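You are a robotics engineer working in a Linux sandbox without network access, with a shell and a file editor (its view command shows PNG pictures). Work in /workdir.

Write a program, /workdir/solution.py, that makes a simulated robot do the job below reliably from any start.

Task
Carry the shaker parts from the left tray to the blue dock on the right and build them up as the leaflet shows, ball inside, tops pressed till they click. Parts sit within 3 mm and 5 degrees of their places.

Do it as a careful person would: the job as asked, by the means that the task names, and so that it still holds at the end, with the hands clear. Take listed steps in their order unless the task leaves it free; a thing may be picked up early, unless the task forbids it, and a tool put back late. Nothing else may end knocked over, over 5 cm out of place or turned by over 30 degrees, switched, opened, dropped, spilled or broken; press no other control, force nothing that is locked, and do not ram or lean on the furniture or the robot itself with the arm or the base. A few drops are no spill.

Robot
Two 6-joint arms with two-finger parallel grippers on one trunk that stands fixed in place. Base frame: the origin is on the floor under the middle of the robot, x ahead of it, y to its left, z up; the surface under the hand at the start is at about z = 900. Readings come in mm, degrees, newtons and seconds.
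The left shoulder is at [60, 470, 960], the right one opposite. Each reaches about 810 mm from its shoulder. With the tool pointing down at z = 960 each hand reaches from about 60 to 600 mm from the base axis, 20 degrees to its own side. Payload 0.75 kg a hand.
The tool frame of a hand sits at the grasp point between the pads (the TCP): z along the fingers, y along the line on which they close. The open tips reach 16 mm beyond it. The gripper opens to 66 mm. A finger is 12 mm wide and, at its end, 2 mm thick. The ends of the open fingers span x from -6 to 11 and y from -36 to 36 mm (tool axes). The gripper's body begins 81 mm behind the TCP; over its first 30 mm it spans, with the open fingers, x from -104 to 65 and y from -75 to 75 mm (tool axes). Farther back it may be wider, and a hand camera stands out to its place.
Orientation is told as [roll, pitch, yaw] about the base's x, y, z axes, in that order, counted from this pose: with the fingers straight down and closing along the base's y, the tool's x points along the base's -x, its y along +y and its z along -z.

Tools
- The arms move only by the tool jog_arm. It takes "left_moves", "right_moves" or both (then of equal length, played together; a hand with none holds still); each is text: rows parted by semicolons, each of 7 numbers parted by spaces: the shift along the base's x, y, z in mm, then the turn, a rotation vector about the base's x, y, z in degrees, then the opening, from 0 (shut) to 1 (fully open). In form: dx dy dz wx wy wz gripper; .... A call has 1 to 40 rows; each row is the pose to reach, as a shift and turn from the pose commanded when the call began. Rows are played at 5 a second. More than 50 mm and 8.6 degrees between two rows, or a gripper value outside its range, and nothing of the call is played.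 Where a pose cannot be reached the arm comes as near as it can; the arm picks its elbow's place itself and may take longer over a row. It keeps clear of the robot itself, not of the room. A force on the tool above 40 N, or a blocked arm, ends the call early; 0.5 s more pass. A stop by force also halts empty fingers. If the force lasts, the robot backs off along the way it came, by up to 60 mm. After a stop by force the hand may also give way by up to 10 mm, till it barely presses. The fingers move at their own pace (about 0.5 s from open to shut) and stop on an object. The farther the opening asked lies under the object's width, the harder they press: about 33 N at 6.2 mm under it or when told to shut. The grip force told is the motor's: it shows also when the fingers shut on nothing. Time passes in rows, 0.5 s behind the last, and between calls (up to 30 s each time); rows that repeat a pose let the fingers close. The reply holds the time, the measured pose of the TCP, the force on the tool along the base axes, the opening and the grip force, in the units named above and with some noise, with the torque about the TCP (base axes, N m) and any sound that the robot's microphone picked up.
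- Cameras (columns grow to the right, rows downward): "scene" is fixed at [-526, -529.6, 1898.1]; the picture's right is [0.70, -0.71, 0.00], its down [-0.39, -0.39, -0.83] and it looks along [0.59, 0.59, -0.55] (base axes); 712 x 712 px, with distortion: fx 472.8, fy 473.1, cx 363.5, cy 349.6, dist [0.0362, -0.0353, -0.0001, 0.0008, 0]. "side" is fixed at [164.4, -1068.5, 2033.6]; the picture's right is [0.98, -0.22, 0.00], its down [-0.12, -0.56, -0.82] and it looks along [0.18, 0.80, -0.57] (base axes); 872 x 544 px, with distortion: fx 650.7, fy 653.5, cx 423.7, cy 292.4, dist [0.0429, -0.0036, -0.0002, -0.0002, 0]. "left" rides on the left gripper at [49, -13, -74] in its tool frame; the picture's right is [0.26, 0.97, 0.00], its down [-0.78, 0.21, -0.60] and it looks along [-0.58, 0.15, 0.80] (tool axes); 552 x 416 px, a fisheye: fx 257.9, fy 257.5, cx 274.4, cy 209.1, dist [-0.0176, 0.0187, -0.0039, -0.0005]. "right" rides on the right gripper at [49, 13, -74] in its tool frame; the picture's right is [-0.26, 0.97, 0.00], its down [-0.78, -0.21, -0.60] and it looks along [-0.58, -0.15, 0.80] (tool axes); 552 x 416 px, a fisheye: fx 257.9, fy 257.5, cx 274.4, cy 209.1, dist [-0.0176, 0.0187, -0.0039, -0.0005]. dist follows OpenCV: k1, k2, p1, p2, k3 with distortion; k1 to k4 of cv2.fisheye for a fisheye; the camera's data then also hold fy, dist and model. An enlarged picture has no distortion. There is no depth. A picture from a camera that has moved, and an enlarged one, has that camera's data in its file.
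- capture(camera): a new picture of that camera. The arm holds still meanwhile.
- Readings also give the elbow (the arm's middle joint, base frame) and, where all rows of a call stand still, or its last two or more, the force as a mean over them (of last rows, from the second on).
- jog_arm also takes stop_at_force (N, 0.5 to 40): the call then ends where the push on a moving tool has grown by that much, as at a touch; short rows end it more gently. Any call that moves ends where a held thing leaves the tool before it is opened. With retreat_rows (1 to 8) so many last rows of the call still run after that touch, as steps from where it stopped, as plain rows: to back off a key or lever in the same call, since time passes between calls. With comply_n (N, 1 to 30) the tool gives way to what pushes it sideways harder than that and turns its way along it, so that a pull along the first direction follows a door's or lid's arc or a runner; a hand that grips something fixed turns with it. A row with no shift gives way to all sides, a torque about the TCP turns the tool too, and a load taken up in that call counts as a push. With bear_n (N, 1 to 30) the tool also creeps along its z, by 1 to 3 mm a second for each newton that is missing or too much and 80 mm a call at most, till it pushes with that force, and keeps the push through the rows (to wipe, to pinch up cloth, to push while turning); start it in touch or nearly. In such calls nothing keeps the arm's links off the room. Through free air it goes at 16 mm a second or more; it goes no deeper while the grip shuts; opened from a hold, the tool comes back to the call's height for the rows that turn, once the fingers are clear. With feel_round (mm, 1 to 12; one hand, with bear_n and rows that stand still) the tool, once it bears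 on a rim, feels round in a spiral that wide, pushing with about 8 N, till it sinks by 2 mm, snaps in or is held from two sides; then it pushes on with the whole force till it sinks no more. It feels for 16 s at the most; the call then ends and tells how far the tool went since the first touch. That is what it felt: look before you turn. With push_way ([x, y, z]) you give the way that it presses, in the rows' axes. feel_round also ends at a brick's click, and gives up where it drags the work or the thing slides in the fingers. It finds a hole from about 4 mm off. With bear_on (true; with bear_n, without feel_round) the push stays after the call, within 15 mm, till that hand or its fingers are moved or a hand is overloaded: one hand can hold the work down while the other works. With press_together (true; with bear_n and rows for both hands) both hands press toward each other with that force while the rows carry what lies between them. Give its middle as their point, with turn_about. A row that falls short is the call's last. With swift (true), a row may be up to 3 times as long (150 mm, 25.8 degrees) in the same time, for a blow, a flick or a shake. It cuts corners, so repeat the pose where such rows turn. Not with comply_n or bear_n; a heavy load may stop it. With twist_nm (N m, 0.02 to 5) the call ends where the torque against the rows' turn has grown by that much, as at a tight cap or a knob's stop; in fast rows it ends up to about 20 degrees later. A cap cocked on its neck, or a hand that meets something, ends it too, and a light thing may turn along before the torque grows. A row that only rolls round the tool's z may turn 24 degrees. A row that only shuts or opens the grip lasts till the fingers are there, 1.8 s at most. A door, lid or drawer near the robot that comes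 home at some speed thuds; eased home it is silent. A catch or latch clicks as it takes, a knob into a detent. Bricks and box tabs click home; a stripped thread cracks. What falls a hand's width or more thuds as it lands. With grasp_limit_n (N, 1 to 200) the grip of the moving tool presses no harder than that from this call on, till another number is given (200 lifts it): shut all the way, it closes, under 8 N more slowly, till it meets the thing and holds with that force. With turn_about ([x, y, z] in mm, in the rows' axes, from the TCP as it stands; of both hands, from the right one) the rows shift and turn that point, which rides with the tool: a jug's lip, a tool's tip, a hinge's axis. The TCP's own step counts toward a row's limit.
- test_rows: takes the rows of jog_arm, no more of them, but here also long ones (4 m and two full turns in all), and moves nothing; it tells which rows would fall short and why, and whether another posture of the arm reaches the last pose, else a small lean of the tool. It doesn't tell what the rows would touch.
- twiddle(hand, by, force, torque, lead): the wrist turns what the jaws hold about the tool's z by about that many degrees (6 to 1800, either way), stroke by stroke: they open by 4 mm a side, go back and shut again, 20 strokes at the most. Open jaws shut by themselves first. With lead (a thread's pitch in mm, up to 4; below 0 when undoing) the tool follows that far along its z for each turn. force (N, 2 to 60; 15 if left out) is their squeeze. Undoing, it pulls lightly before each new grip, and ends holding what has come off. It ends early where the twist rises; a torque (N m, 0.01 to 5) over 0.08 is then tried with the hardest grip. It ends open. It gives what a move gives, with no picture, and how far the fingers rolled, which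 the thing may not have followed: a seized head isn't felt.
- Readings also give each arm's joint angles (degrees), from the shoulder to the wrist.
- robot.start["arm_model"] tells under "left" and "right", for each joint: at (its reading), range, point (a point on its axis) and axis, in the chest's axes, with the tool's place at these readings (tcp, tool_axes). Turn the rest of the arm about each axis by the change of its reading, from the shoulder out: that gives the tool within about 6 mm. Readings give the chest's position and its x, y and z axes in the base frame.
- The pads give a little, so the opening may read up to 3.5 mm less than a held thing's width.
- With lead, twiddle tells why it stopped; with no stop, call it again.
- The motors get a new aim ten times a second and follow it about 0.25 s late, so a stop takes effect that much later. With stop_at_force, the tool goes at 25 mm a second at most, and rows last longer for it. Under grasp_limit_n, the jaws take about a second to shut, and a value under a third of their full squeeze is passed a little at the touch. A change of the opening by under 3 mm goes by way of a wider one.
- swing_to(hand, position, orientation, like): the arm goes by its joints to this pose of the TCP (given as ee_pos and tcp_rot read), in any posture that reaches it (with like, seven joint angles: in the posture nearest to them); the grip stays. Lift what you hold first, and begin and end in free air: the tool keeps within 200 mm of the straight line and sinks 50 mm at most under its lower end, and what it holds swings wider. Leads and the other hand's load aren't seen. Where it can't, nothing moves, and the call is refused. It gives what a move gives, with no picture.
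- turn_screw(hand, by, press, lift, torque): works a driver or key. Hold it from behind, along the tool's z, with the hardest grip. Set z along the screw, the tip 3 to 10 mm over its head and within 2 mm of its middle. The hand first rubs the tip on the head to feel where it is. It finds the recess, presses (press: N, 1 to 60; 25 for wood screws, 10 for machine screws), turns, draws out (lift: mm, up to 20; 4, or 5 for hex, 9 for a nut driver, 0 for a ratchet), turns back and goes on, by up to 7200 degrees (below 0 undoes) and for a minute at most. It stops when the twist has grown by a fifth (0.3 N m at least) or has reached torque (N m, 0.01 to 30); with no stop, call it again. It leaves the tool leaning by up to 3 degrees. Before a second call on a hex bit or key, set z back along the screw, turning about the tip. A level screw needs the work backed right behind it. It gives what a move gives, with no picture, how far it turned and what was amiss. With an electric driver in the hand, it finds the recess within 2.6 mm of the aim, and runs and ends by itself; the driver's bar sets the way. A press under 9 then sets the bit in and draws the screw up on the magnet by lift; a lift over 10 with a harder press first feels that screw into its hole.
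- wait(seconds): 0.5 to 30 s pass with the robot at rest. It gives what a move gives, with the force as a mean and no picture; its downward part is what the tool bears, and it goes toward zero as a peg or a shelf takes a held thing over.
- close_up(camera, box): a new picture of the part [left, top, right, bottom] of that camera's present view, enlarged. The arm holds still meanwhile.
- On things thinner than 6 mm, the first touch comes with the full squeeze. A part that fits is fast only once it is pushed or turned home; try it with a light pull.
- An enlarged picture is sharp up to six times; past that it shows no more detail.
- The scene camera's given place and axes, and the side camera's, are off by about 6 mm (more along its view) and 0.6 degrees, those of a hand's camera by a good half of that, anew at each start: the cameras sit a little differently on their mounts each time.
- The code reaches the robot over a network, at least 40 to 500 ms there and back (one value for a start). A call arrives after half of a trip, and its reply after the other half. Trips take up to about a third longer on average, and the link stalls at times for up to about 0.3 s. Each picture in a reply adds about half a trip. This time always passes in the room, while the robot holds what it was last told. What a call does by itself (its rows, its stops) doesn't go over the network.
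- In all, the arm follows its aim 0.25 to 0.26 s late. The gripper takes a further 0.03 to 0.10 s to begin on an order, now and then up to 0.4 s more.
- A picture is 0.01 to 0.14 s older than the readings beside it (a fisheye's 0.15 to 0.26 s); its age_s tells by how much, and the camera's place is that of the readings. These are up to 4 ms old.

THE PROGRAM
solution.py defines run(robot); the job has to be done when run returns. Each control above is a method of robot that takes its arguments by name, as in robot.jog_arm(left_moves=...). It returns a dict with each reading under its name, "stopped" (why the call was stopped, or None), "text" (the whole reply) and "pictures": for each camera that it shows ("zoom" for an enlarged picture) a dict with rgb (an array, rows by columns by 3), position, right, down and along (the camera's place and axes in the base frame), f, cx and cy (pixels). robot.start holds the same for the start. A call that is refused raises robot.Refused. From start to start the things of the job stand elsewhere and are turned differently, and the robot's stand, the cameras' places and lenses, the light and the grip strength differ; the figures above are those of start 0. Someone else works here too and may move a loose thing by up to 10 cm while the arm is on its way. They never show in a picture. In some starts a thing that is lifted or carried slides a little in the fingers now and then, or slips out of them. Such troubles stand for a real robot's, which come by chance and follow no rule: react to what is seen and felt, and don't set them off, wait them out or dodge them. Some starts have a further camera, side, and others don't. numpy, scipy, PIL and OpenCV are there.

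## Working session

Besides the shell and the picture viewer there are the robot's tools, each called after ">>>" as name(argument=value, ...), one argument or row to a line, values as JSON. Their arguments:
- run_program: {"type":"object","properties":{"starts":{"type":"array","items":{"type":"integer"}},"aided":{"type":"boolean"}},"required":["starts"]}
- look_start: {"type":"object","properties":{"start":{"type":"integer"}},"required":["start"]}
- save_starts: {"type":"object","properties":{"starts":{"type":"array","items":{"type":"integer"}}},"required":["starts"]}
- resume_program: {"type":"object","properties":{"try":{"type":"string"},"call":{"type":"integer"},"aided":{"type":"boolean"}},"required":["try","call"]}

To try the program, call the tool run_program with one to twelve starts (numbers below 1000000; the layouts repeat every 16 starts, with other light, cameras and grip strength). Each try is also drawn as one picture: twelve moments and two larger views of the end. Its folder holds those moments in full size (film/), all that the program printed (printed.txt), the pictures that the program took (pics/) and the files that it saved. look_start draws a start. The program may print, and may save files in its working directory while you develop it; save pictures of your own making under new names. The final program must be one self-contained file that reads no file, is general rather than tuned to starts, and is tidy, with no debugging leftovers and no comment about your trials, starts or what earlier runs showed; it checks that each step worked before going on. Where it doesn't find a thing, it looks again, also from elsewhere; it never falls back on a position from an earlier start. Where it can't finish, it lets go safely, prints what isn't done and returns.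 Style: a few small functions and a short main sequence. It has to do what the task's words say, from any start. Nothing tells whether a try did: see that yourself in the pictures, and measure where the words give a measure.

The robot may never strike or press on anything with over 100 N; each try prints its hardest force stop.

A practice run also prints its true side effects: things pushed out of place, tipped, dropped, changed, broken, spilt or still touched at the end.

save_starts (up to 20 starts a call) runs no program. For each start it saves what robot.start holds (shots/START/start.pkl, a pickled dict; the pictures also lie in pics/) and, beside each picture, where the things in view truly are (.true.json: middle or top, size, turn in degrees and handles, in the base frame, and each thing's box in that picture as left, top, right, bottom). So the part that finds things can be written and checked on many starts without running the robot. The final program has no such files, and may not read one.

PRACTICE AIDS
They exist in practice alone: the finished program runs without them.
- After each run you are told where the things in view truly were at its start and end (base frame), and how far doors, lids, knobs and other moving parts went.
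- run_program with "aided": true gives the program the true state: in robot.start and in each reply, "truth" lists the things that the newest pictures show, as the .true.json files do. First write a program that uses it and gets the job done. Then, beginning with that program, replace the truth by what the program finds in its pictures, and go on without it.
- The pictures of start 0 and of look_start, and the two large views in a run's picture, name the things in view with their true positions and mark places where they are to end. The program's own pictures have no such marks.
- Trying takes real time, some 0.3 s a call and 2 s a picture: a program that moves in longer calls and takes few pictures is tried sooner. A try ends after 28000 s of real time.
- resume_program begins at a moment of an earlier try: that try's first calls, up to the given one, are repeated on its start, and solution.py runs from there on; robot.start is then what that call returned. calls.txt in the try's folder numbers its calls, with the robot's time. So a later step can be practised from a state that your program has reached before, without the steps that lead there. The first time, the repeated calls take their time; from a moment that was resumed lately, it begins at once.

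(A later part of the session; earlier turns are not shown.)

View /workdir/runs/002_start0/pics/001_zoom.png

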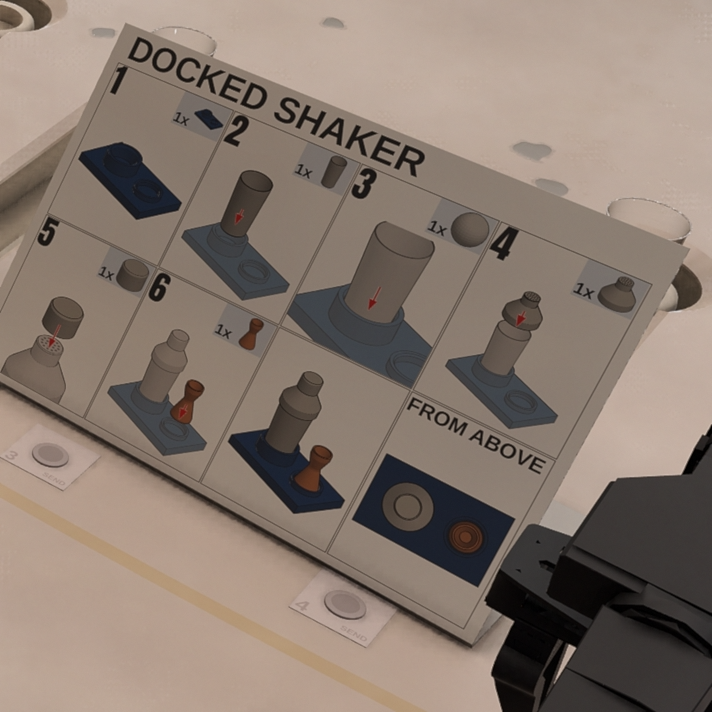

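View /workdir/runs/002_start0/pics/006_zoom.png

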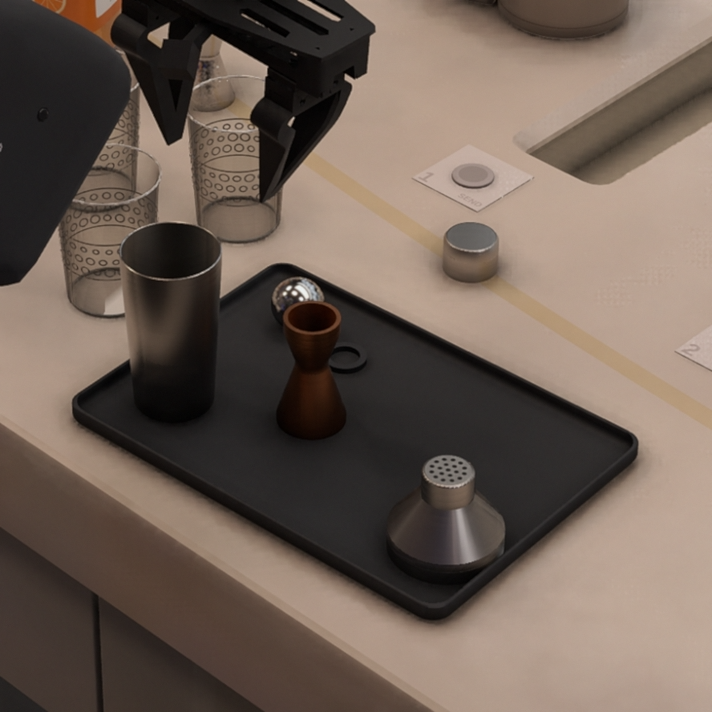

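View /workdir/runs/002_start0/pics/007_zoom.png

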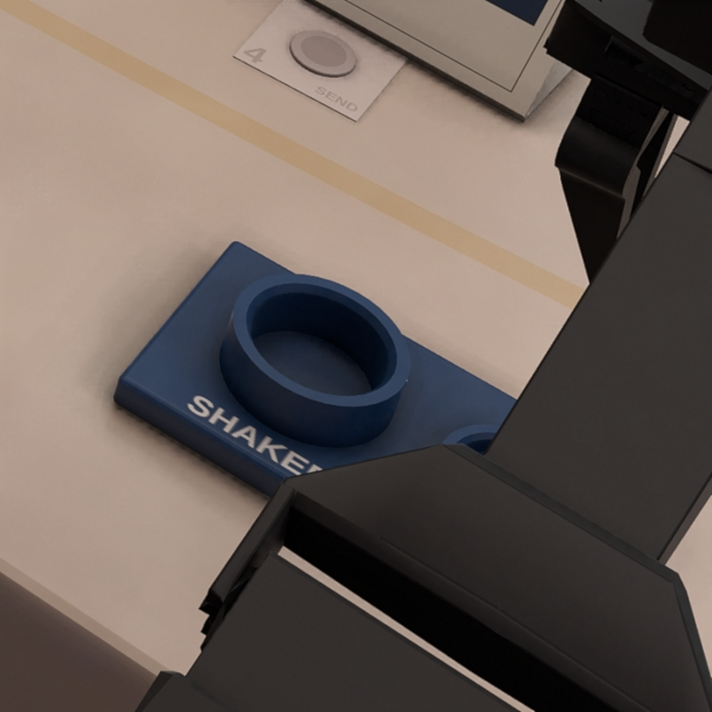

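View /workdir/runs/002_start0/pics/008_zoom.png

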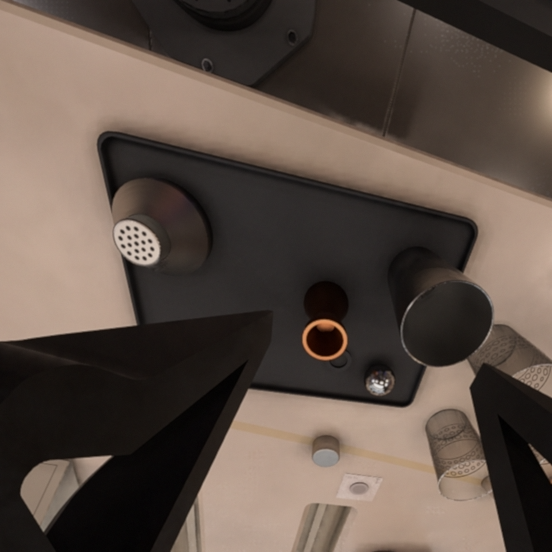

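View /workdir/runs/002_start0/pics/009_zoom.png

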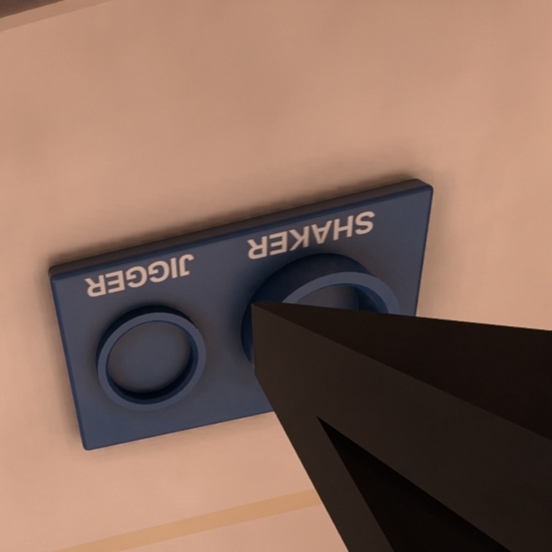

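View /workdir/runs/002_start0/film.png

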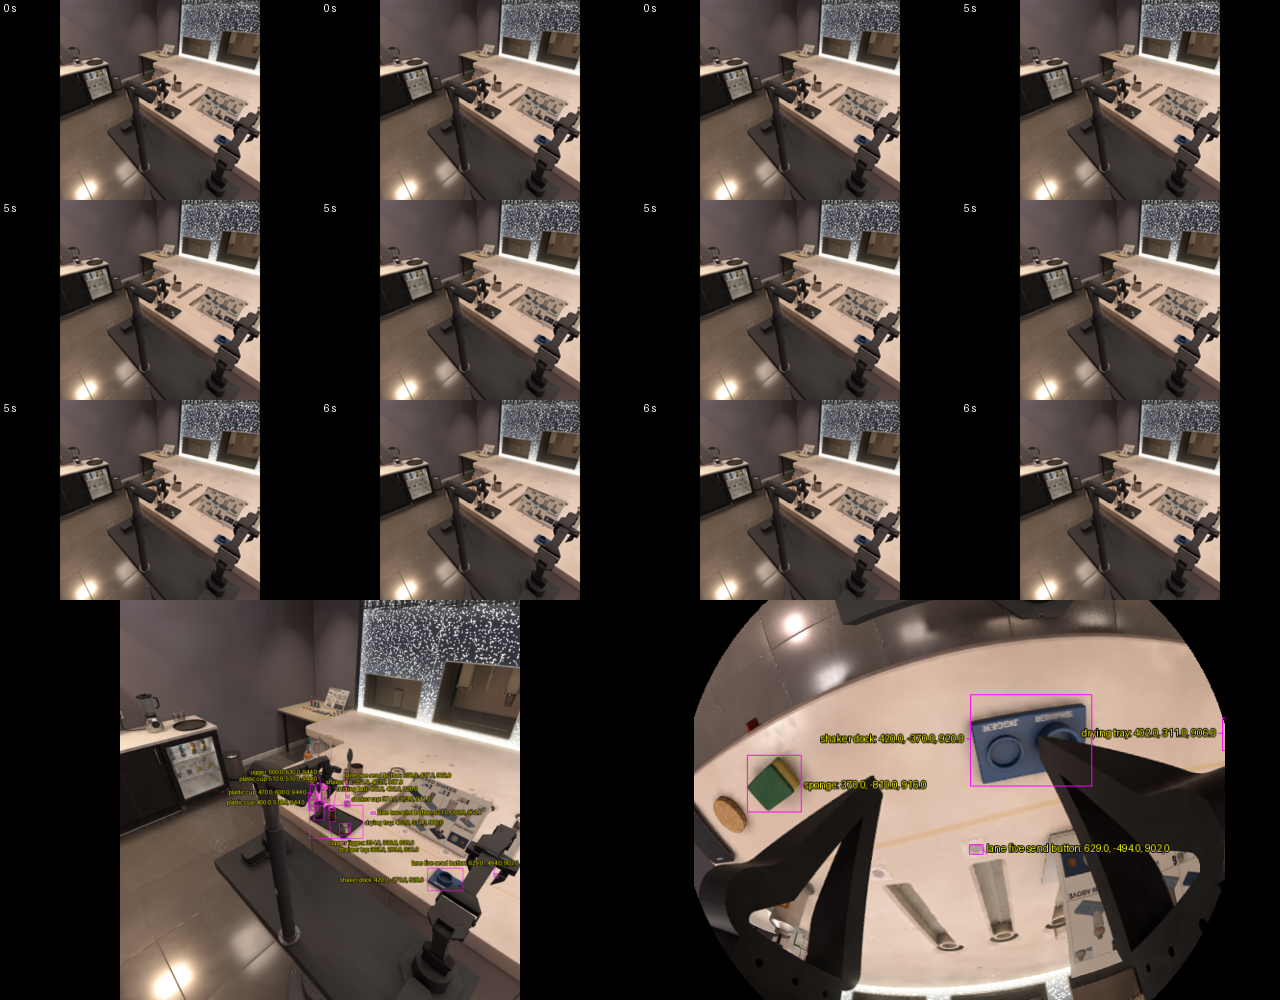

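```bash
cd /workdir; cat shots/1/pics/000_scene.true.json | head -c 1500; echo; cat > lay.py <<'E'
import json,pickle,glob,numpy as np
for s in range(16):
    T={}
    for f in glob.glob(f'shots/{s}/pics/*.true.json'):
        d=json.load(open(f))
        d=d if isinstance(d,list) else d['things']
        for t in d:
            T[(t['name'],tuple(t['centre']))]=t
    st=pickle.load(open(f'shots/{s}/start.pkl','rb'))
    print('==',s,list(st['pictures']),st['left_ee_pos'],st['right_ee_pos'],st['left_tcp_rot'],st['chest position'],st['pictures']['scene']['position'],st['pictures']['scene']['rgb'].shape,st['pictures']['left']['rgb'].shape,st['pictures']['left'].get('model'),st['pictures']['left']['f'])
    for k in sorted(T):
        t=T[k]
        if 'button' in k[0] or 'sponge' in k[0]: continue
        print('   ',k[0],t['centre'],t.get('size'),t.get('yaw'),t.get('tilt'),t.get('foot_top_z'))
E
python lay.py
```

```text
{"time_s": 0.0, "things": [{"name": "shaker tin", "centre": [588.0, 390.0, 953.0], "size": [57.0, 57.0, 105.0], "yaw": 57.0, "tilt": 0, "foot_top_z": [900.0, 1005.0], "box": [350, 306, 369, 342]}, {"name": "chilling ball", "centre": [487.0, 454.0, 920.0], "size": [32.0, 32.0, 32.0], "yaw": 18.0, "tilt": 0, "foot_top_z": [904.0, 936.0], "box": [317, 327, 327, 338]}, {"name": "copper jigger", "centre": [537.0, 42.0, 935.0], "size": [40.0, 40.0, 71.0], "yaw": 157.0, "tilt": 0, "foot_top_z": [900.0, 971.0], "box": [406, 403, 421, 429]}, {"name": "strainer top", "centre": [447.0, 254.0, 930.0], "size": [63.0, 63.0, 52.0], "yaw": -135.0, "tilt": 0, "foot_top_z": [904.0, 956.0], "box": [333, 369, 355, 393]}, {"name": "shaker cap", "centre": [376.0, 454.0, 915.0], "size": [34.0, 34.0, 23.0], "yaw": 140.0, "tilt": 0, "foot_top_z": [904.0, 927.0], "box": [284, 342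, 295, 355]}, {"name": "drying tray", "centre": [447.0, 341.0, 906.0], "size": [270.0, 190.0, 12.0], "yaw": -90.0, "tilt": 0, "foot_top_z": [900.0, 912.0], "box": [282, 325, 379, 409]}, {"name": "plastic cup", "centre": [450.0, 560.0, 944.0], "size": [66.0, 66.0, 88.0], "yaw": -90.0, "tilt": 0, "foot_top_z": [900.0, 988.0], "box": [284, 307, 303, 327]}, {"name": "shaker dock", "centre": [470.0, -320.0, 920.0], "size": [170.0, 100.0, 40.0], "yaw": -90.0, "tilt": 0, "foot_top_z": [900.0, 940.0], "box": [444, 505, 511, 566]}, {"name": "plastic cup", "centre": [560.0, 560.0, 944.0], "size": [66.0, 66.0, 88.0], "yaw": 10.0, "tilt":
== 0 ['scene', 'right', 'left', 'side'] [329.7, 337.5, 1116.5] [300.4, -470.1, 1158.0] [0.2, 0.5, -0.1] [-0.3, 0.1, 960.0] [-526.  -529.6 1898.1] (712, 712, 3) (416, 552, 3) fisheye 257.9
    chilling ball [452.0, 402.0, 920.0] [32.0, 32.0, 32.0] -67.0 0 [904.0, 936.0]
    copper jigger [394.0, 336.0, 939.0] [40.0, 40.0, 71.0] 103.0 0 [904.0, 975.0]
    drying tray [402.0, 311.0, 906.0] [270.0, 190.0, 12.0] -86.0 0 [900.0, 912.0]
    jigger [600.0, 630.0, 944.0] [44.0, 42.0, 88.0] -90.0 0 [900.0, 988.0]
    plastic cup [360.0, 610.0, 944.0] [66.0, 66.0, 88.0] 60.0 0 [900.0, 988.0]
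    plastic cup [400.0, 510.0, 944.0] [66.0, 66.0, 88.0] -90.0 0 [900.0, 988.0]
    plastic cup [470.0, 600.0, 944.0] [66.0, 66.0, 88.0] -40.0 0 [900.0, 988.0]
    plastic cup [510.0, 510.0, 944.0] [66.0, 66.0, 88.0] 10.0 0 [900.0, 988.0]
    shaker cap [574.0, 373.0, 911.0] [34.0, 34.0, 23.0] 25.0 0 [900.0, 923.0]
    shaker dock [420.0, -370.0, 920.0] [170.0, 100.0, 40.0] -90.0 0 [900.0, 940.0]
    shaker tin [351.0, 403.0, 957.0] [57.0, 57.0, 105.0] -86.0 0 [904.0, 1009.0]
    strainer top [365.0, 209.0, 930.0] [63.0, 63.0, 52.0] -6.0 0 [904.0, 956.0]
== 1 ['scene', 'right', 'left', 'side'] [364.1, 332.7, 1116.0] [300.8, -469.7, 1158.4] [0.2, 0.6, 0.0] [0.0, -0.1, 959.9] [ -26.6 -583.2 2125. ] (712, 712, 3) (416, 552, 3) fisheye 257.9
    chilling ball [487.0, 454.0, 920.0] [32.0, 32.0, 32.0] 18.0 0 [904.0, 936.0]
    copper jigger [537.0, 42.0, 935.0] [40.0, 40.0, 71.0] 157.0 0 [900.0, 971.0]
    drying tray [447.0, 341.0, 906.0] [270.0, 190.0, 12.0] -90.0 0 [900.0, 912.0]
    plastic cup [410.0, 660.0, 944.0] [66.0, 66.0, 88.0] 60.0 0 [900.0, 988.0]
    plastic cup [450.0, 560.0, 944.0] [66.0, 66.0, 88.0] -90.0 0 [900.0, 988.0]
    plastic cup [520.0, 650.0, 944.0] [66.0, 66.0, 88.0] -40.0 0 [900.0, 988.0]
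    plastic cup [560.0, 560.0, 944.0] [66.0, 66.0, 88.0] 10.0 0 [900.0, 988.0]
    shaker cap [376.0, 454.0, 915.0] [34.0, 34.0, 23.0] 140.0 0 [904.0, 927.0]
    shaker dock [470.0, -320.0, 920.0] [170.0, 100.0, 40.0] -90.0 0 [900.0, 940.0]
    shaker tin [588.0, 390.0, 953.0] [57.0, 57.0, 105.0] 57.0 0 [900.0, 1005.0]
    strainer top [447.0, 254.0, 930.0] [63.0, 63.0, 52.0] -135.0 0 [904.0, 956.0]
== 2 ['scene', 'right', 'left', 'side'] [342.4, 463.1, 1116.8] [300.5, -470.6, 1159.0] [0.1, 0.5, 0.0] [-0.0, 0.0, 959.9] [  -34.6 -1071.1  1985.4] (712, 712, 3) (416, 552, 3) fisheye 257.9
    chilling ball [514.0, 359.0, 916.0] [32.0, 32.0, 32.0] 33.0 0 [900.0, 932.0]
    copper jigger [301.0, 334.0, 939.0] [40.0, 40.0, 71.0] 41.0 0 [904.0, 975.0]
    drying tray [355.0, 385.0, 906.0] [270.0, 190.0, 12.0] -90.0 0 [900.0, 912.0]
    jigger [550.0, 730.0, 944.0] [44.0, 42.0, 88.0] -90.0 0 [900.0, 988.0]
    plastic cup [310.0, 710.0, 944.0] [66.0, 66.0, 88.0] 60.0 0 [900.0, 988.0]
    plastic cup [350.0, 610.0, 944.0] [66.0, 66.0, 88.0] -90.0 0 [900.0, 988.0]
    plastic cup [420.0, 700.0, 944.0] [66.0, 66.0, 88.0] -40.0 0 [900.0, 988.0]
    plastic cup [460.0, 610.0, 944.0] [66.0, 66.0, 88.0] 10.0 0 [900.0, 988.0]
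    shaker cap [240.0, 415.0, 911.0] [34.0, 34.0, 23.0] -57.0 0 [900.0, 923.0]
    shaker dock [370.0, -270.0, 920.0] [170.0, 100.0, 40.0] -90.0 0 [900.0, 940.0]
    shaker tin [421.0, 320.0, 957.0] [57.0, 57.0, 105.0] -156.0 0 [904.0, 1009.0]
    strainer top [407.0, 167.0, 926.0] [63.0, 63.0, 52.0] 40.0 0 [900.0, 952.0]
== 3 ['scene', 'right', 'left', 'side'] [311.6, 168.2, 1115.3] [273.8, -94.9, 1114.8] [0.3, 0.5, -0.1] [0.1, -0.0, 960.0] [ -415.6 -1539.5  1562.6] (712, 712, 3) (416, 552, 3) fisheye 257.9
    chilling ball [361.0, 292.0, 920.0] [32.0, 32.0, 32.0] -59.0 0 [904.0, 936.0]
    copper jigger [431.0, -7.0, 935.0] [40.0, 40.0, 71.0] 92.0 0 [900.0, 971.0]
    drying tray [341.0, 177.0, 906.0] [270.0, 190.0, 12.0] -89.0 0 [900.0, 912.0]
    plastic cup [310.0, 510.0, 944.0] [66.0, 66.0, 88.0] 60.0 0 [900.0, 988.0]
    plastic cup [350.0, 410.0, 944.0] [66.0, 66.0, 88.0] -90.0 0 [900.0, 988.0]
    plastic cup [420.0, 500.0, 944.0] [66.0, 66.0, 88.0] -40.0 0 [900.0, 988.0]
    plastic cup [460.0, 410.0, 944.0] [66.0, 66.0, 88.0] 10.0 0 [900.0, 988.0]
    shaker cap [362.0, 66.0, 915.0] [34.0, 34.0, 23.0] -100.0 0 [904.0, 927.0]
    shaker dock [370.0, -470.0, 920.0] [170.0, 100.0, 40.0] -90.0 0 [900.0, 940.0]
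    shaker tin [252.0, 371.0, 953.0] [57.0, 57.0, 105.0] -40.0 0 [900.0, 1005.0]
    strainer top [288.0, 87.0, 930.0] [63.0, 63.0, 52.0] -110.0 0 [904.0, 956.0]
== 4 ['scene', 'right', 'left', 'side'] [303.4, 356.3, 1168.0] [300.4, -470.2, 1158.0] [0.0, 0.4, -0.1] [-0.0, -0.0, 959.9] [  90.  -630.6 2108. ] (712, 712, 3) (416, 552, 3) fisheye 257.9
    chilling ball [456.0, 403.0, 920.0] [32.0, 32.0, 32.0] -147.0 0 [904.0, 936.0]
    copper jigger [534.0, 162.0, 935.0] [40.0, 40.0, 71.0] -84.0 0 [900.0, 971.0]
    drying tray [405.0, 285.0, 906.0] [270.0, 190.0, 12.0] -90.0 0 [900.0, 912.0]
    plastic cup [360.0, 610.0, 944.0] [66.0, 66.0, 88.0] 60.0 0 [900.0, 988.0]
    plastic cup [400.0, 510.0, 944.0] [66.0, 66.0, 88.0] -90.0 0 [900.0, 988.0]
    plastic cup [470.0, 600.0, 944.0] [66.0, 66.0, 88.0] -40.0 0 [900.0, 988.0]
    plastic cup [510.0, 510.0, 944.0] [66.0, 66.0, 88.0] 10.0 0 [900.0, 988.0]
    shaker cap [285.0, 202.0, 911.0] [34.0, 34.0, 23.0] 43.0 0 [900.0, 923.0]
    shaker dock [420.0, -370.0, 920.0] [170.0, 100.0, 40.0] -90.0 0 [900.0, 940.0]
    shaker tin [360.0, 380.0, 957.0] [57.0, 57.0, 105.0] -90.0 0 [904.0, 1009.0]
    strainer top [372.0, 227.0, 930.0] [63.0, 63.0, 52.0] 91.0 0 [904.0, 956.0]
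== 5 ['scene', 'right', 'left', 'side'] [281.0, 216.6, 1162.5] [300.4, -470.1, 1158.2] [0.5, 0.3, 0.0] [-0.0, -0.1, 960.1] [-233.2 -427.9 2271.5] (712, 712, 3) (416, 552, 3) fisheye 257.9
    chilling ball [557.0, 342.0, 916.0] [32.0, 32.0, 32.0] 44.0 0 [900.0, 932.0]
    copper jigger [550.0, 192.0, 935.0] [40.0, 40.0, 71.0] 174.0 0 [900.0, 971.0]
    drying tray [398.0, 272.0, 906.0] [270.0, 190.0, 12.0] -89.0 0 [900.0, 912.0]
    plastic cup [400.0, 510.0, 944.0] [66.0, 66.0, 88.0] -90.0 0 [900.0, 988.0]
    plastic cup [510.0, 510.0, 944.0] [66.0, 66.0, 88.0] 10.0 0 [900.0, 988.0]
    shaker cap [406.0, 249.0, 915.0] [34.0, 34.0, 23.0] -11.0 0 [904.0, 927.0]
    shaker dock [420.0, -370.0, 920.0] [170.0, 100.0, 40.0] -90.0 0 [900.0, 940.0]
    shaker tin [433.0, 377.0, 957.0] [57.0, 57.0, 105.0] -18.0 0 [904.0, 1009.0]
    strainer top [365.0, 181.0, 930.0] [63.0, 63.0, 52.0] -89.0 0 [904.0, 956.0]
== 6 ['scene', 'right', 'left', 'side'] [255.8, 775.9, 1108.4] [282.2, -67.7, 1115.0] [-1.1, 0.6, 0.1] [0.1, 0.2, 960.0] [-1519.7 -1478.7  1650.6] (712, 712, 3) (416, 552, 3) fisheye 257.9
    chilling ball [438.0, 339.0, 920.0] [32.0, 32.0, 32.0] -12.0 0 [904.0, 936.0]
    copper jigger [288.0, 140.0, 935.0] [40.0, 40.0, 71.0] -180.0 0 [900.0, 971.0]
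    drying tray [405.0, 235.0, 906.0] [270.0, 190.0, 12.0] -90.0 0 [900.0, 912.0]
    jigger [600.0, 580.0, 944.0] [44.0, 42.0, 88.0] -90.0 0 [900.0, 988.0]
    lid [580.0, 700.0, 1129.0] [41.0, 41.0, 15.0] -70.0 0 [1121.0, 1136.0]
    orange juice bottle [580.0, 700.0, 1016.0] [74.0, 74.0, 233.0] -70.0 0 [900.0, 1133.0]
    plastic cup [360.0, 560.0, 944.0] [66.0, 66.0, 88.0] 60.0 0 [900.0, 988.0]
    plastic cup [400.0, 460.0, 944.0] [66.0, 66.0, 88.0] -90.0 0 [900.0, 988.0]
    plastic cup [470.0, 550.0, 944.0] [66.0, 66.0, 88.0] -40.0 0 [900.0, 988.0]
    plastic cup [510.0, 460.0, 944.0] [66.0, 66.0, 88.0] 10.0 0 [900.0, 988.0]
    shaker cap [528.0, 337.0, 911.0] [34.0, 34.0, 23.0] -56.0 0 [900.0, 923.0]
    shaker dock [420.0, -420.0, 920.0] [170.0, 100.0, 40.0] -90.0 0 [900.0, 940.0]
    shaker tin [573.0, 245.0, 953.0] [57.0, 57.0, 105.0] 57.0 0 [900.0, 1005.0]
    strainer top [417.0, 52.0, 926.0] [63.0, 63.0, 52.0] -171.0 0 [900.0, 952.0]
    tall glass [400.0, 690.0, 975.0] [64.0, 62.0, 150.0] -90.0 0 [900.0, 1050.0]
== 7 ['scene', 'right', 'left', 'side'] [287.3, 207.0, 1116.1] [300.3, -470.0, 1158.3] [0.4, 0.5, 0.0] [0.1, 0.0, 960.0] [-516.  -897.3 2027.6] (712, 712, 3) (416, 552, 3) fisheye 257.9
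    chilling ball [566.0, 285.0, 916.0] [32.0, 32.0, 32.0] -116.0 0 [900.0, 932.0]
    copper jigger [379.0, 320.0, 939.0] [40.0, 40.0, 71.0] -178.0 0 [904.0, 975.0]
    drying tray [392.0, 240.0, 906.0] [270.0, 190.0, 12.0] -91.0 0 [900.0, 912.0]
    plastic cup [360.0, 560.0, 944.0] [66.0, 66.0, 88.0] 60.0 0 [900.0, 988.0]
    plastic cup [400.0, 460.0, 944.0] [66.0, 66.0, 88.0] -90.0 0 [900.0, 988.0]
    plastic cup [470.0, 550.0, 944.0] [66.0, 66.0, 88.0] -40.0 0 [900.0, 988.0]
    plastic cup [510.0, 460.0, 944.0] [66.0, 66.0, 88.0] 10.0 0 [900.0, 988.0]
    shaker cap [532.0, 179.0, 911.0] [34.0, 34.0, 23.0] 161.0 0 [900.0, 923.0]
    shaker dock [420.0, -420.0, 920.0] [170.0, 100.0, 40.0] -90.0 0 [900.0, 940.0]
    shaker tin [442.0, 135.0, 957.0] [57.0, 57.0, 105.0] 178.0 0 [904.0, 1009.0]
    strainer top [355.0, 150.0, 930.0] [63.0, 63.0, 52.0] -91.0 0 [904.0, 956.0]
== 8 ['scene', 'right', 'left', 'side'] [284.2, 212.2, 1116.0] [300.5, -470.2, 1158.5] [0.4, 0.4, 0.0] [-0.1, -0.1, 960.0] [-397.3 -709.5 1617.9] (712, 712, 3) (416, 552, 3) fisheye 257.9
    chilling ball [429.0, 315.0, 920.0] [32.0, 32.0, 32.0] 92.0 0 [904.0, 936.0]
    copper jigger [384.0, 204.0, 939.0] [40.0, 40.0, 71.0] 165.0 0 [904.0, 975.0]
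    drying tray [352.0, 239.0, 906.0] [270.0, 190.0, 12.0] -96.0 0 [900.0, 912.0]
    plastic cup [310.0, 610.0, 944.0] [66.0, 66.0, 88.0] 60.0 0 [900.0, 988.0]
    plastic cup [350.0, 510.0, 944.0] [66.0, 66.0, 88.0] -90.0 0 [900.0, 988.0]
    plastic cup [460.0, 510.0, 944.0] [66.0, 66.0, 88.0] 10.0 0 [900.0, 988.0]
    shaker cap [514.0, 290.0, 911.0] [34.0, 34.0, 23.0] 132.0 0 [900.0, 923.0]
    shaker dock [370.0, -370.0, 920.0] [170.0, 100.0, 40.0] -90.0 0 [900.0, 940.0]
    shaker tin [522.0, 101.0, 953.0] [57.0, 57.0, 105.0] 84.0 0 [900.0, 1005.0]
    strainer top [307.0, 154.0, 930.0] [63.0, 63.0, 52.0] -96.0 0 [904.0, 956.0]
== 9 ['scene', 'right', 'left', 'side'] [278.9, 219.3, 1158.2] [285.0, -56.4, 1114.0] [0.4, 0.3, 0.0] [0.1, 0.0, 960.1] [ 320.9 -402.2 2339.9] (712, 712, 3) (416, 552, 3) fisheye 257.9
    chilling ball [444.0, 314.0, 921.0] [32.0, 32.0, 32.0] -93.0 0 [905.0, 937.0]
    copper jigger [410.0, 173.0, 939.0] [40.0, 40.0, 71.0] 179.0 0 [904.0, 975.0]
    drying tray [394.0, 272.0, 906.0] [270.0, 190.0, 12.0] -93.0 0 [900.0, 912.0]
    plastic cup [400.0, 510.0, 944.0] [66.0, 66.0, 88.0] -90.0 0 [900.0, 988.0]
    plastic cup [510.0, 510.0, 944.0] [66.0, 66.0, 88.0] 10.0 0 [900.0, 988.0]
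    shaker cap [422.0, 89.0, 911.0] [34.0, 34.0, 23.0] -171.0 0 [900.0, 923.0]
    shaker dock [420.0, -370.0, 920.0] [170.0, 100.0, 40.0] -90.0 0 [900.0, 940.0]
    shaker tin [543.0, 366.0, 953.0] [57.0, 57.0, 105.0] 15.0 0 [900.0, 1005.0]
    strainer top [331.0, 205.0, 930.0] [63.0, 63.0, 52.0] 93.0 0 [904.0, 956.0]
== 10 ['scene', 'right', 'left', 'side'] [297.5, 192.3, 1115.6] [280.9, -73.9, 1115.0] [0.4, 0.5, 0.0] [-0.0, -0.1, 960.1] [ 144.  -990.9 2254.2] (712, 712, 3) (416, 552, 3) fisheye 257.9
    chilling ball [574.0, 243.0, 920.0] [32.0, 32.0, 32.0] 158.0 0 [904.0, 936.0]
    copper jigger [553.0, 13.0, 935.0] [40.0, 40.0, 71.0] 98.0 0 [900.0, 971.0]
    drying tray [483.0, 152.0, 906.0] [270.0, 190.0, 12.0] -111.0 0 [900.0, 912.0]
    plastic cup [410.0, 510.0, 944.0] [66.0, 66.0, 88.0] 60.0 0 [900.0, 988.0]
    plastic cup [450.0, 410.0, 944.0] [66.0, 66.0, 88.0] -90.0 0 [900.0, 988.0]
    plastic cup [520.0, 500.0, 944.0] [66.0, 66.0, 88.0] -40.0 0 [900.0, 988.0]
    plastic cup [560.0, 410.0, 944.0] [66.0, 66.0, 88.0] 10.0 0 [900.0, 988.0]
    shaker cap [513.0, 143.0, 915.0] [34.0, 34.0, 23.0] -161.0 0 [904.0, 927.0]
    shaker tin [475.0, 257.0, 957.0] [57.0, 57.0, 105.0] -111.0 0 [904.0, 1009.0]
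    strainer top [418.0, 80.0, 930.0] [63.0, 63.0, 52.0] -111.0 0 [904.0, 956.0]
== 11 ['scene', 'right', 'left', 'side'] [296.5, 295.1, 1116.5] [300.6, -470.8, 1158.5] [0.3, 0.4, 0.0] [0.1, 0.3, 959.9] [ -257.3 -1420.1  2076.3] (712, 712, 3) (416, 552, 3) fisheye 257.9
    chilling ball [524.0, 407.0, 916.0] [32.0, 32.0, 32.0] -58.0 0 [900.0, 932.0]
    copper jigger [319.0, 70.0, 935.0] [40.0, 40.0, 71.0] -126.0 0 [900.0, 971.0]
    drying tray [346.0, 341.0, 906.0] [270.0, 190.0, 12.0] -90.0 0 [900.0, 912.0]
    plastic cup [310.0, 660.0, 944.0] [66.0, 66.0, 88.0] 60.0 0 [900.0, 988.0]
    plastic cup [350.0, 560.0, 944.0] [66.0, 66.0, 88.0] -90.0 0 [900.0, 988.0]
    plastic cup [420.0, 650.0, 944.0] [66.0, 66.0, 88.0] -40.0 0 [900.0, 988.0]
    plastic cup [460.0, 560.0, 944.0] [66.0, 66.0, 88.0] 10.0 0 [900.0, 988.0]
    shaker cap [418.0, 314.0, 915.0] [34.0, 34.0, 23.0] -22.0 0 [904.0, 927.0]
    shaker dock [370.0, -320.0, 920.0] [170.0, 100.0, 40.0] -90.0 0 [900.0, 940.0]
    shaker tin [324.0, 387.0, 957.0] [57.0, 57.0, 105.0] 34.0 0 [904.0, 1009.0]
    strainer top [313.0, 270.0, 930.0] [63.0, 63.0, 52.0] 103.0 0 [904.0, 956.0]
== 12 ['scene', 'right', 'left', 'side'] [334.9, 317.6, 1116.7] [300.5, -470.4, 1158.2] [0.3, 0.4, 0.0] [-0.0, -0.1, 960.0] [  57.1 -542.  2249.9] (712, 712, 3) (416, 552, 3) fisheye 257.9
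    chilling ball [513.0, 366.0, 916.0] [32.0, 32.0, 32.0] -16.0 0 [900.0, 932.0]
    copper jigger [492.0, 101.0, 935.0] [40.0, 40.0, 71.0] -179.0 0 [900.0, 971.0]
    drying tray [341.0, 296.0, 906.0] [270.0, 190.0, 12.0] -91.0 0 [900.0, 912.0]
    jigger [550.0, 630.0, 944.0] [44.0, 42.0, 88.0] -90.0 0 [900.0, 988.0]
    plastic cup [310.0, 610.0, 944.0] [66.0, 66.0, 88.0] 60.0 0 [900.0, 988.0]
    plastic cup [350.0, 510.0, 944.0] [66.0, 66.0, 88.0] -90.0 0 [900.0, 988.0]
    plastic cup [420.0, 600.0, 944.0] [66.0, 66.0, 88.0] -40.0 0 [900.0, 988.0]
    plastic cup [460.0, 510.0, 944.0] [66.0, 66.0, 88.0] 10.0 0 [900.0, 988.0]
    shaker cap [445.0, -11.0, 911.0] [34.0, 34.0, 23.0] 32.0 0 [900.0, 923.0]
    shaker dock [370.0, -370.0, 920.0] [170.0, 100.0, 40.0] -90.0 0 [900.0, 940.0]
    shaker tin [309.0, 379.0, 957.0] [57.0, 57.0, 105.0] 9.0 0 [904.0, 1009.0]
    strainer top [330.0, 206.0, 930.0] [63.0, 63.0, 52.0] -144.0 0 [904.0, 956.0]
== 13 ['scene', 'right', 'left', 'side'] [313.8, 425.4, 1174.1] [300.8, -469.6, 1158.3] [0.1, 0.3, 0.0] [0.1, -0.0, 960.0] [ -119.2 -1099.   1851.9] (712, 712, 3) (416, 552, 3) fisheye 257.9
    chilling ball [344.0, 567.0, 916.0] [32.0, 32.0, 32.0] 13.0 96 [893.0, 939.0]
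    copper jigger [362.0, 400.0, 939.0] [40.0, 40.0, 71.0] -82.0 0 [904.0, 975.0]
    drying tray [383.0, 346.0, 906.0] [270.0, 190.0, 12.0] -70.0 0 [900.0, 912.0]
    plastic cup [310.0, 710.0, 944.0] [66.0, 66.0, 88.0] 60.0 0 [900.0, 988.0]
    plastic cup [350.0, 611.0, 944.0] [66.0, 66.0, 88.0] -90.0 0 [900.0, 988.0]
    plastic cup [420.0, 700.0, 944.0] [66.0, 66.0, 88.0] -40.0 0 [900.0, 988.0]
    plastic cup [460.0, 610.0, 944.0] [66.0, 66.0, 88.0] 10.0 0 [900.0, 988.0]
    shaker cap [361.0, 338.0, 915.0] [34.0, 34.0, 23.0] -59.0 0 [904.0, 927.0]
    shaker dock [370.0, -270.0, 920.0] [170.0, 100.0, 40.0] -90.0 0 [900.0, 940.0]
    shaker tin [519.0, 508.0, 953.0] [57.0, 57.0, 105.0] 141.0 0 [900.0, 1005.0]
    strainer top [380.0, 249.0, 930.0] [63.0, 63.0, 52.0] -70.0 0 [904.0, 956.0]
== 14 ['scene', 'right', 'left', 'side'] [290.7, 301.0, 1188.6] [300.4, -470.5, 1158.1] [0.3, 0.3, -0.1] [0.0, -0.2, 959.9] [-102.5 -458.8 2291.1] (712, 712, 3) (416, 552, 3) fisheye 257.9
    chilling ball [554.0, 337.0, 916.0] [32.0, 32.0, 32.0] -53.0 149 [891.0, 941.0]
    copper jigger [472.0, 89.0, 935.0] [40.0, 40.0, 71.0] -81.0 0 [900.0, 971.0]
    drying tray [403.0, 289.0, 906.0] [270.0, 190.0, 12.0] -90.0 0 [900.0, 912.0]
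    plastic cup [360.0, 610.0, 944.0] [66.0, 66.0, 88.0] 60.0 0 [900.0, 988.0]
    plastic cup [400.0, 510.0, 944.0] [66.0, 66.0, 88.0] -90.0 0 [900.0, 988.0]
    plastic cup [470.0, 600.0, 944.0] [66.0, 66.0, 88.0] -40.0 0 [900.0, 988.0]
    plastic cup [510.0, 510.0, 944.0] [66.0, 66.0, 88.0] 10.0 0 [900.0, 988.0]
    shaker cap [541.0, 183.0, 911.0] [34.0, 34.0, 23.0] -36.0 0 [900.0, 923.0]
    shaker dock [420.0, -370.0, 920.0] [170.0, 100.0, 40.0] -90.0 0 [900.0, 940.0]
    shaker tin [386.0, 380.0, 957.0] [57.0, 57.0, 105.0] -172.0 0 [904.0, 1009.0]
    strainer top [382.0, 235.0, 930.0] [63.0, 63.0, 52.0] -104.0 0 [904.0, 956.0]
== 15 ['scene', 'right', 'left', 'side'] [324.7, 264.7, 1116.6] [286.5, -47.0, 1114.1] [0.3, 0.3, 0.0] [0.1, 0.2, 960.0] [-492.2 -408.7 2098.5] (712, 712, 3) (416, 552, 3) fisheye 257.9
    chilling ball [470.0, 307.0, 920.0] [32.0, 32.0, 32.0] -164.0 0 [904.0, 936.0]
    copper jigger [562.0, 233.0, 935.0] [40.0, 40.0, 71.0] -171.0 0 [900.0, 971.0]
    drying tray [405.0, 235.0, 906.0] [270.0, 190.0, 12.0] -90.0 0 [900.0, 912.0]
    plastic cup [360.0, 560.0, 944.0] [66.0, 66.0, 88.0] 60.0 0 [900.0, 988.0]
    plastic cup [400.0, 460.0, 944.0] [66.0, 66.0, 88.0] -90.0 0 [900.0, 988.0]
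    plastic cup [470.0, 550.0, 944.0] [66.0, 66.0, 88.0] -40.0 0 [900.0, 988.0]
    plastic cup [510.0, 460.0, 944.0] [66.0, 66.0, 88.0] 10.0 0 [900.0, 988.0]
    shaker cap [325.0, 24.0, 911.0] [34.0, 34.0, 23.0] -3.0 0 [900.0, 923.0]
    shaker dock [420.0, -420.0, 920.0] [170.0, 100.0, 40.0] -90.0 0 [900.0, 940.0]
    shaker tin [343.0, 303.0, 957.0] [57.0, 57.0, 105.0] -156.0 0 [904.0, 1009.0]
    strainer top [370.0, 145.0, 930.0] [63.0, 63.0, 52.0] -90.0 0 [904.0, 956.0]
```

```bash
cd /workdir; mkdir -p v; cat > mont.py <<'E'
import sys,cv2,numpy as np
def mont(files,out,cols=4,w=None,labels=None):
    ims=[cv2.imread(f) if isinstance(f,str) else f for f in files]
    w=w or ims[0].shape[1]
    h=max(int(i.shape[0]*w/i.shape[1]) for i in ims)
    rows=(len(ims)+cols-1)//cols
    M=np.zeros((rows*h,cols*w,3),np.uint8)
    for k,i in enumerate(ims):
        hh=int(i.shape[0]*w/i.shape[1])
        i=cv2.resize(i,(w,hh),interpolation=cv2.INTER_AREA)
        lab=labels[k] if labels else (files[k][-28:] if isinstance(files[k],str) else str(k))
        cv2.putText(i,str(lab),(3,14),0,0.45,(0,255,255),1)
        M[k//cols*h:k//cols*h+hh,k%cols*w:k%cols*w+w]=i
    cv2.imwrite(out,M)
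if __name__=='__main__':
    mont(sys.argv[4:],sys.argv[1],int(sys.argv[2]),int(sys.argv[3]))
E
python mont.py v/a.png 4 450 $(for s in $(seq 0 15); do echo shots/$s/pics/000_left.png; done)
python mont.py v/b.png 4 450 $(for s in $(seq 0 15); do echo shots/$s/pics/000_scene.png; done)
python -V; pip list 2>/dev/null; which gcc g++ cc
```

```text
Python 3.13.15which: no gcc in (/usr/local/sbin:/usr/local/bin:/usr/sbin:/usr/bin:/sbin:/bin)
which: no g++ in (/usr/local/sbin:/usr/local/bin:/usr/sbin:/usr/bin:/sbin:/bin)
which: no cc in (/usr/local/sbin:/usr/local/bin:/usr/sbin:/usr/bin:/sbin:/bin)
```

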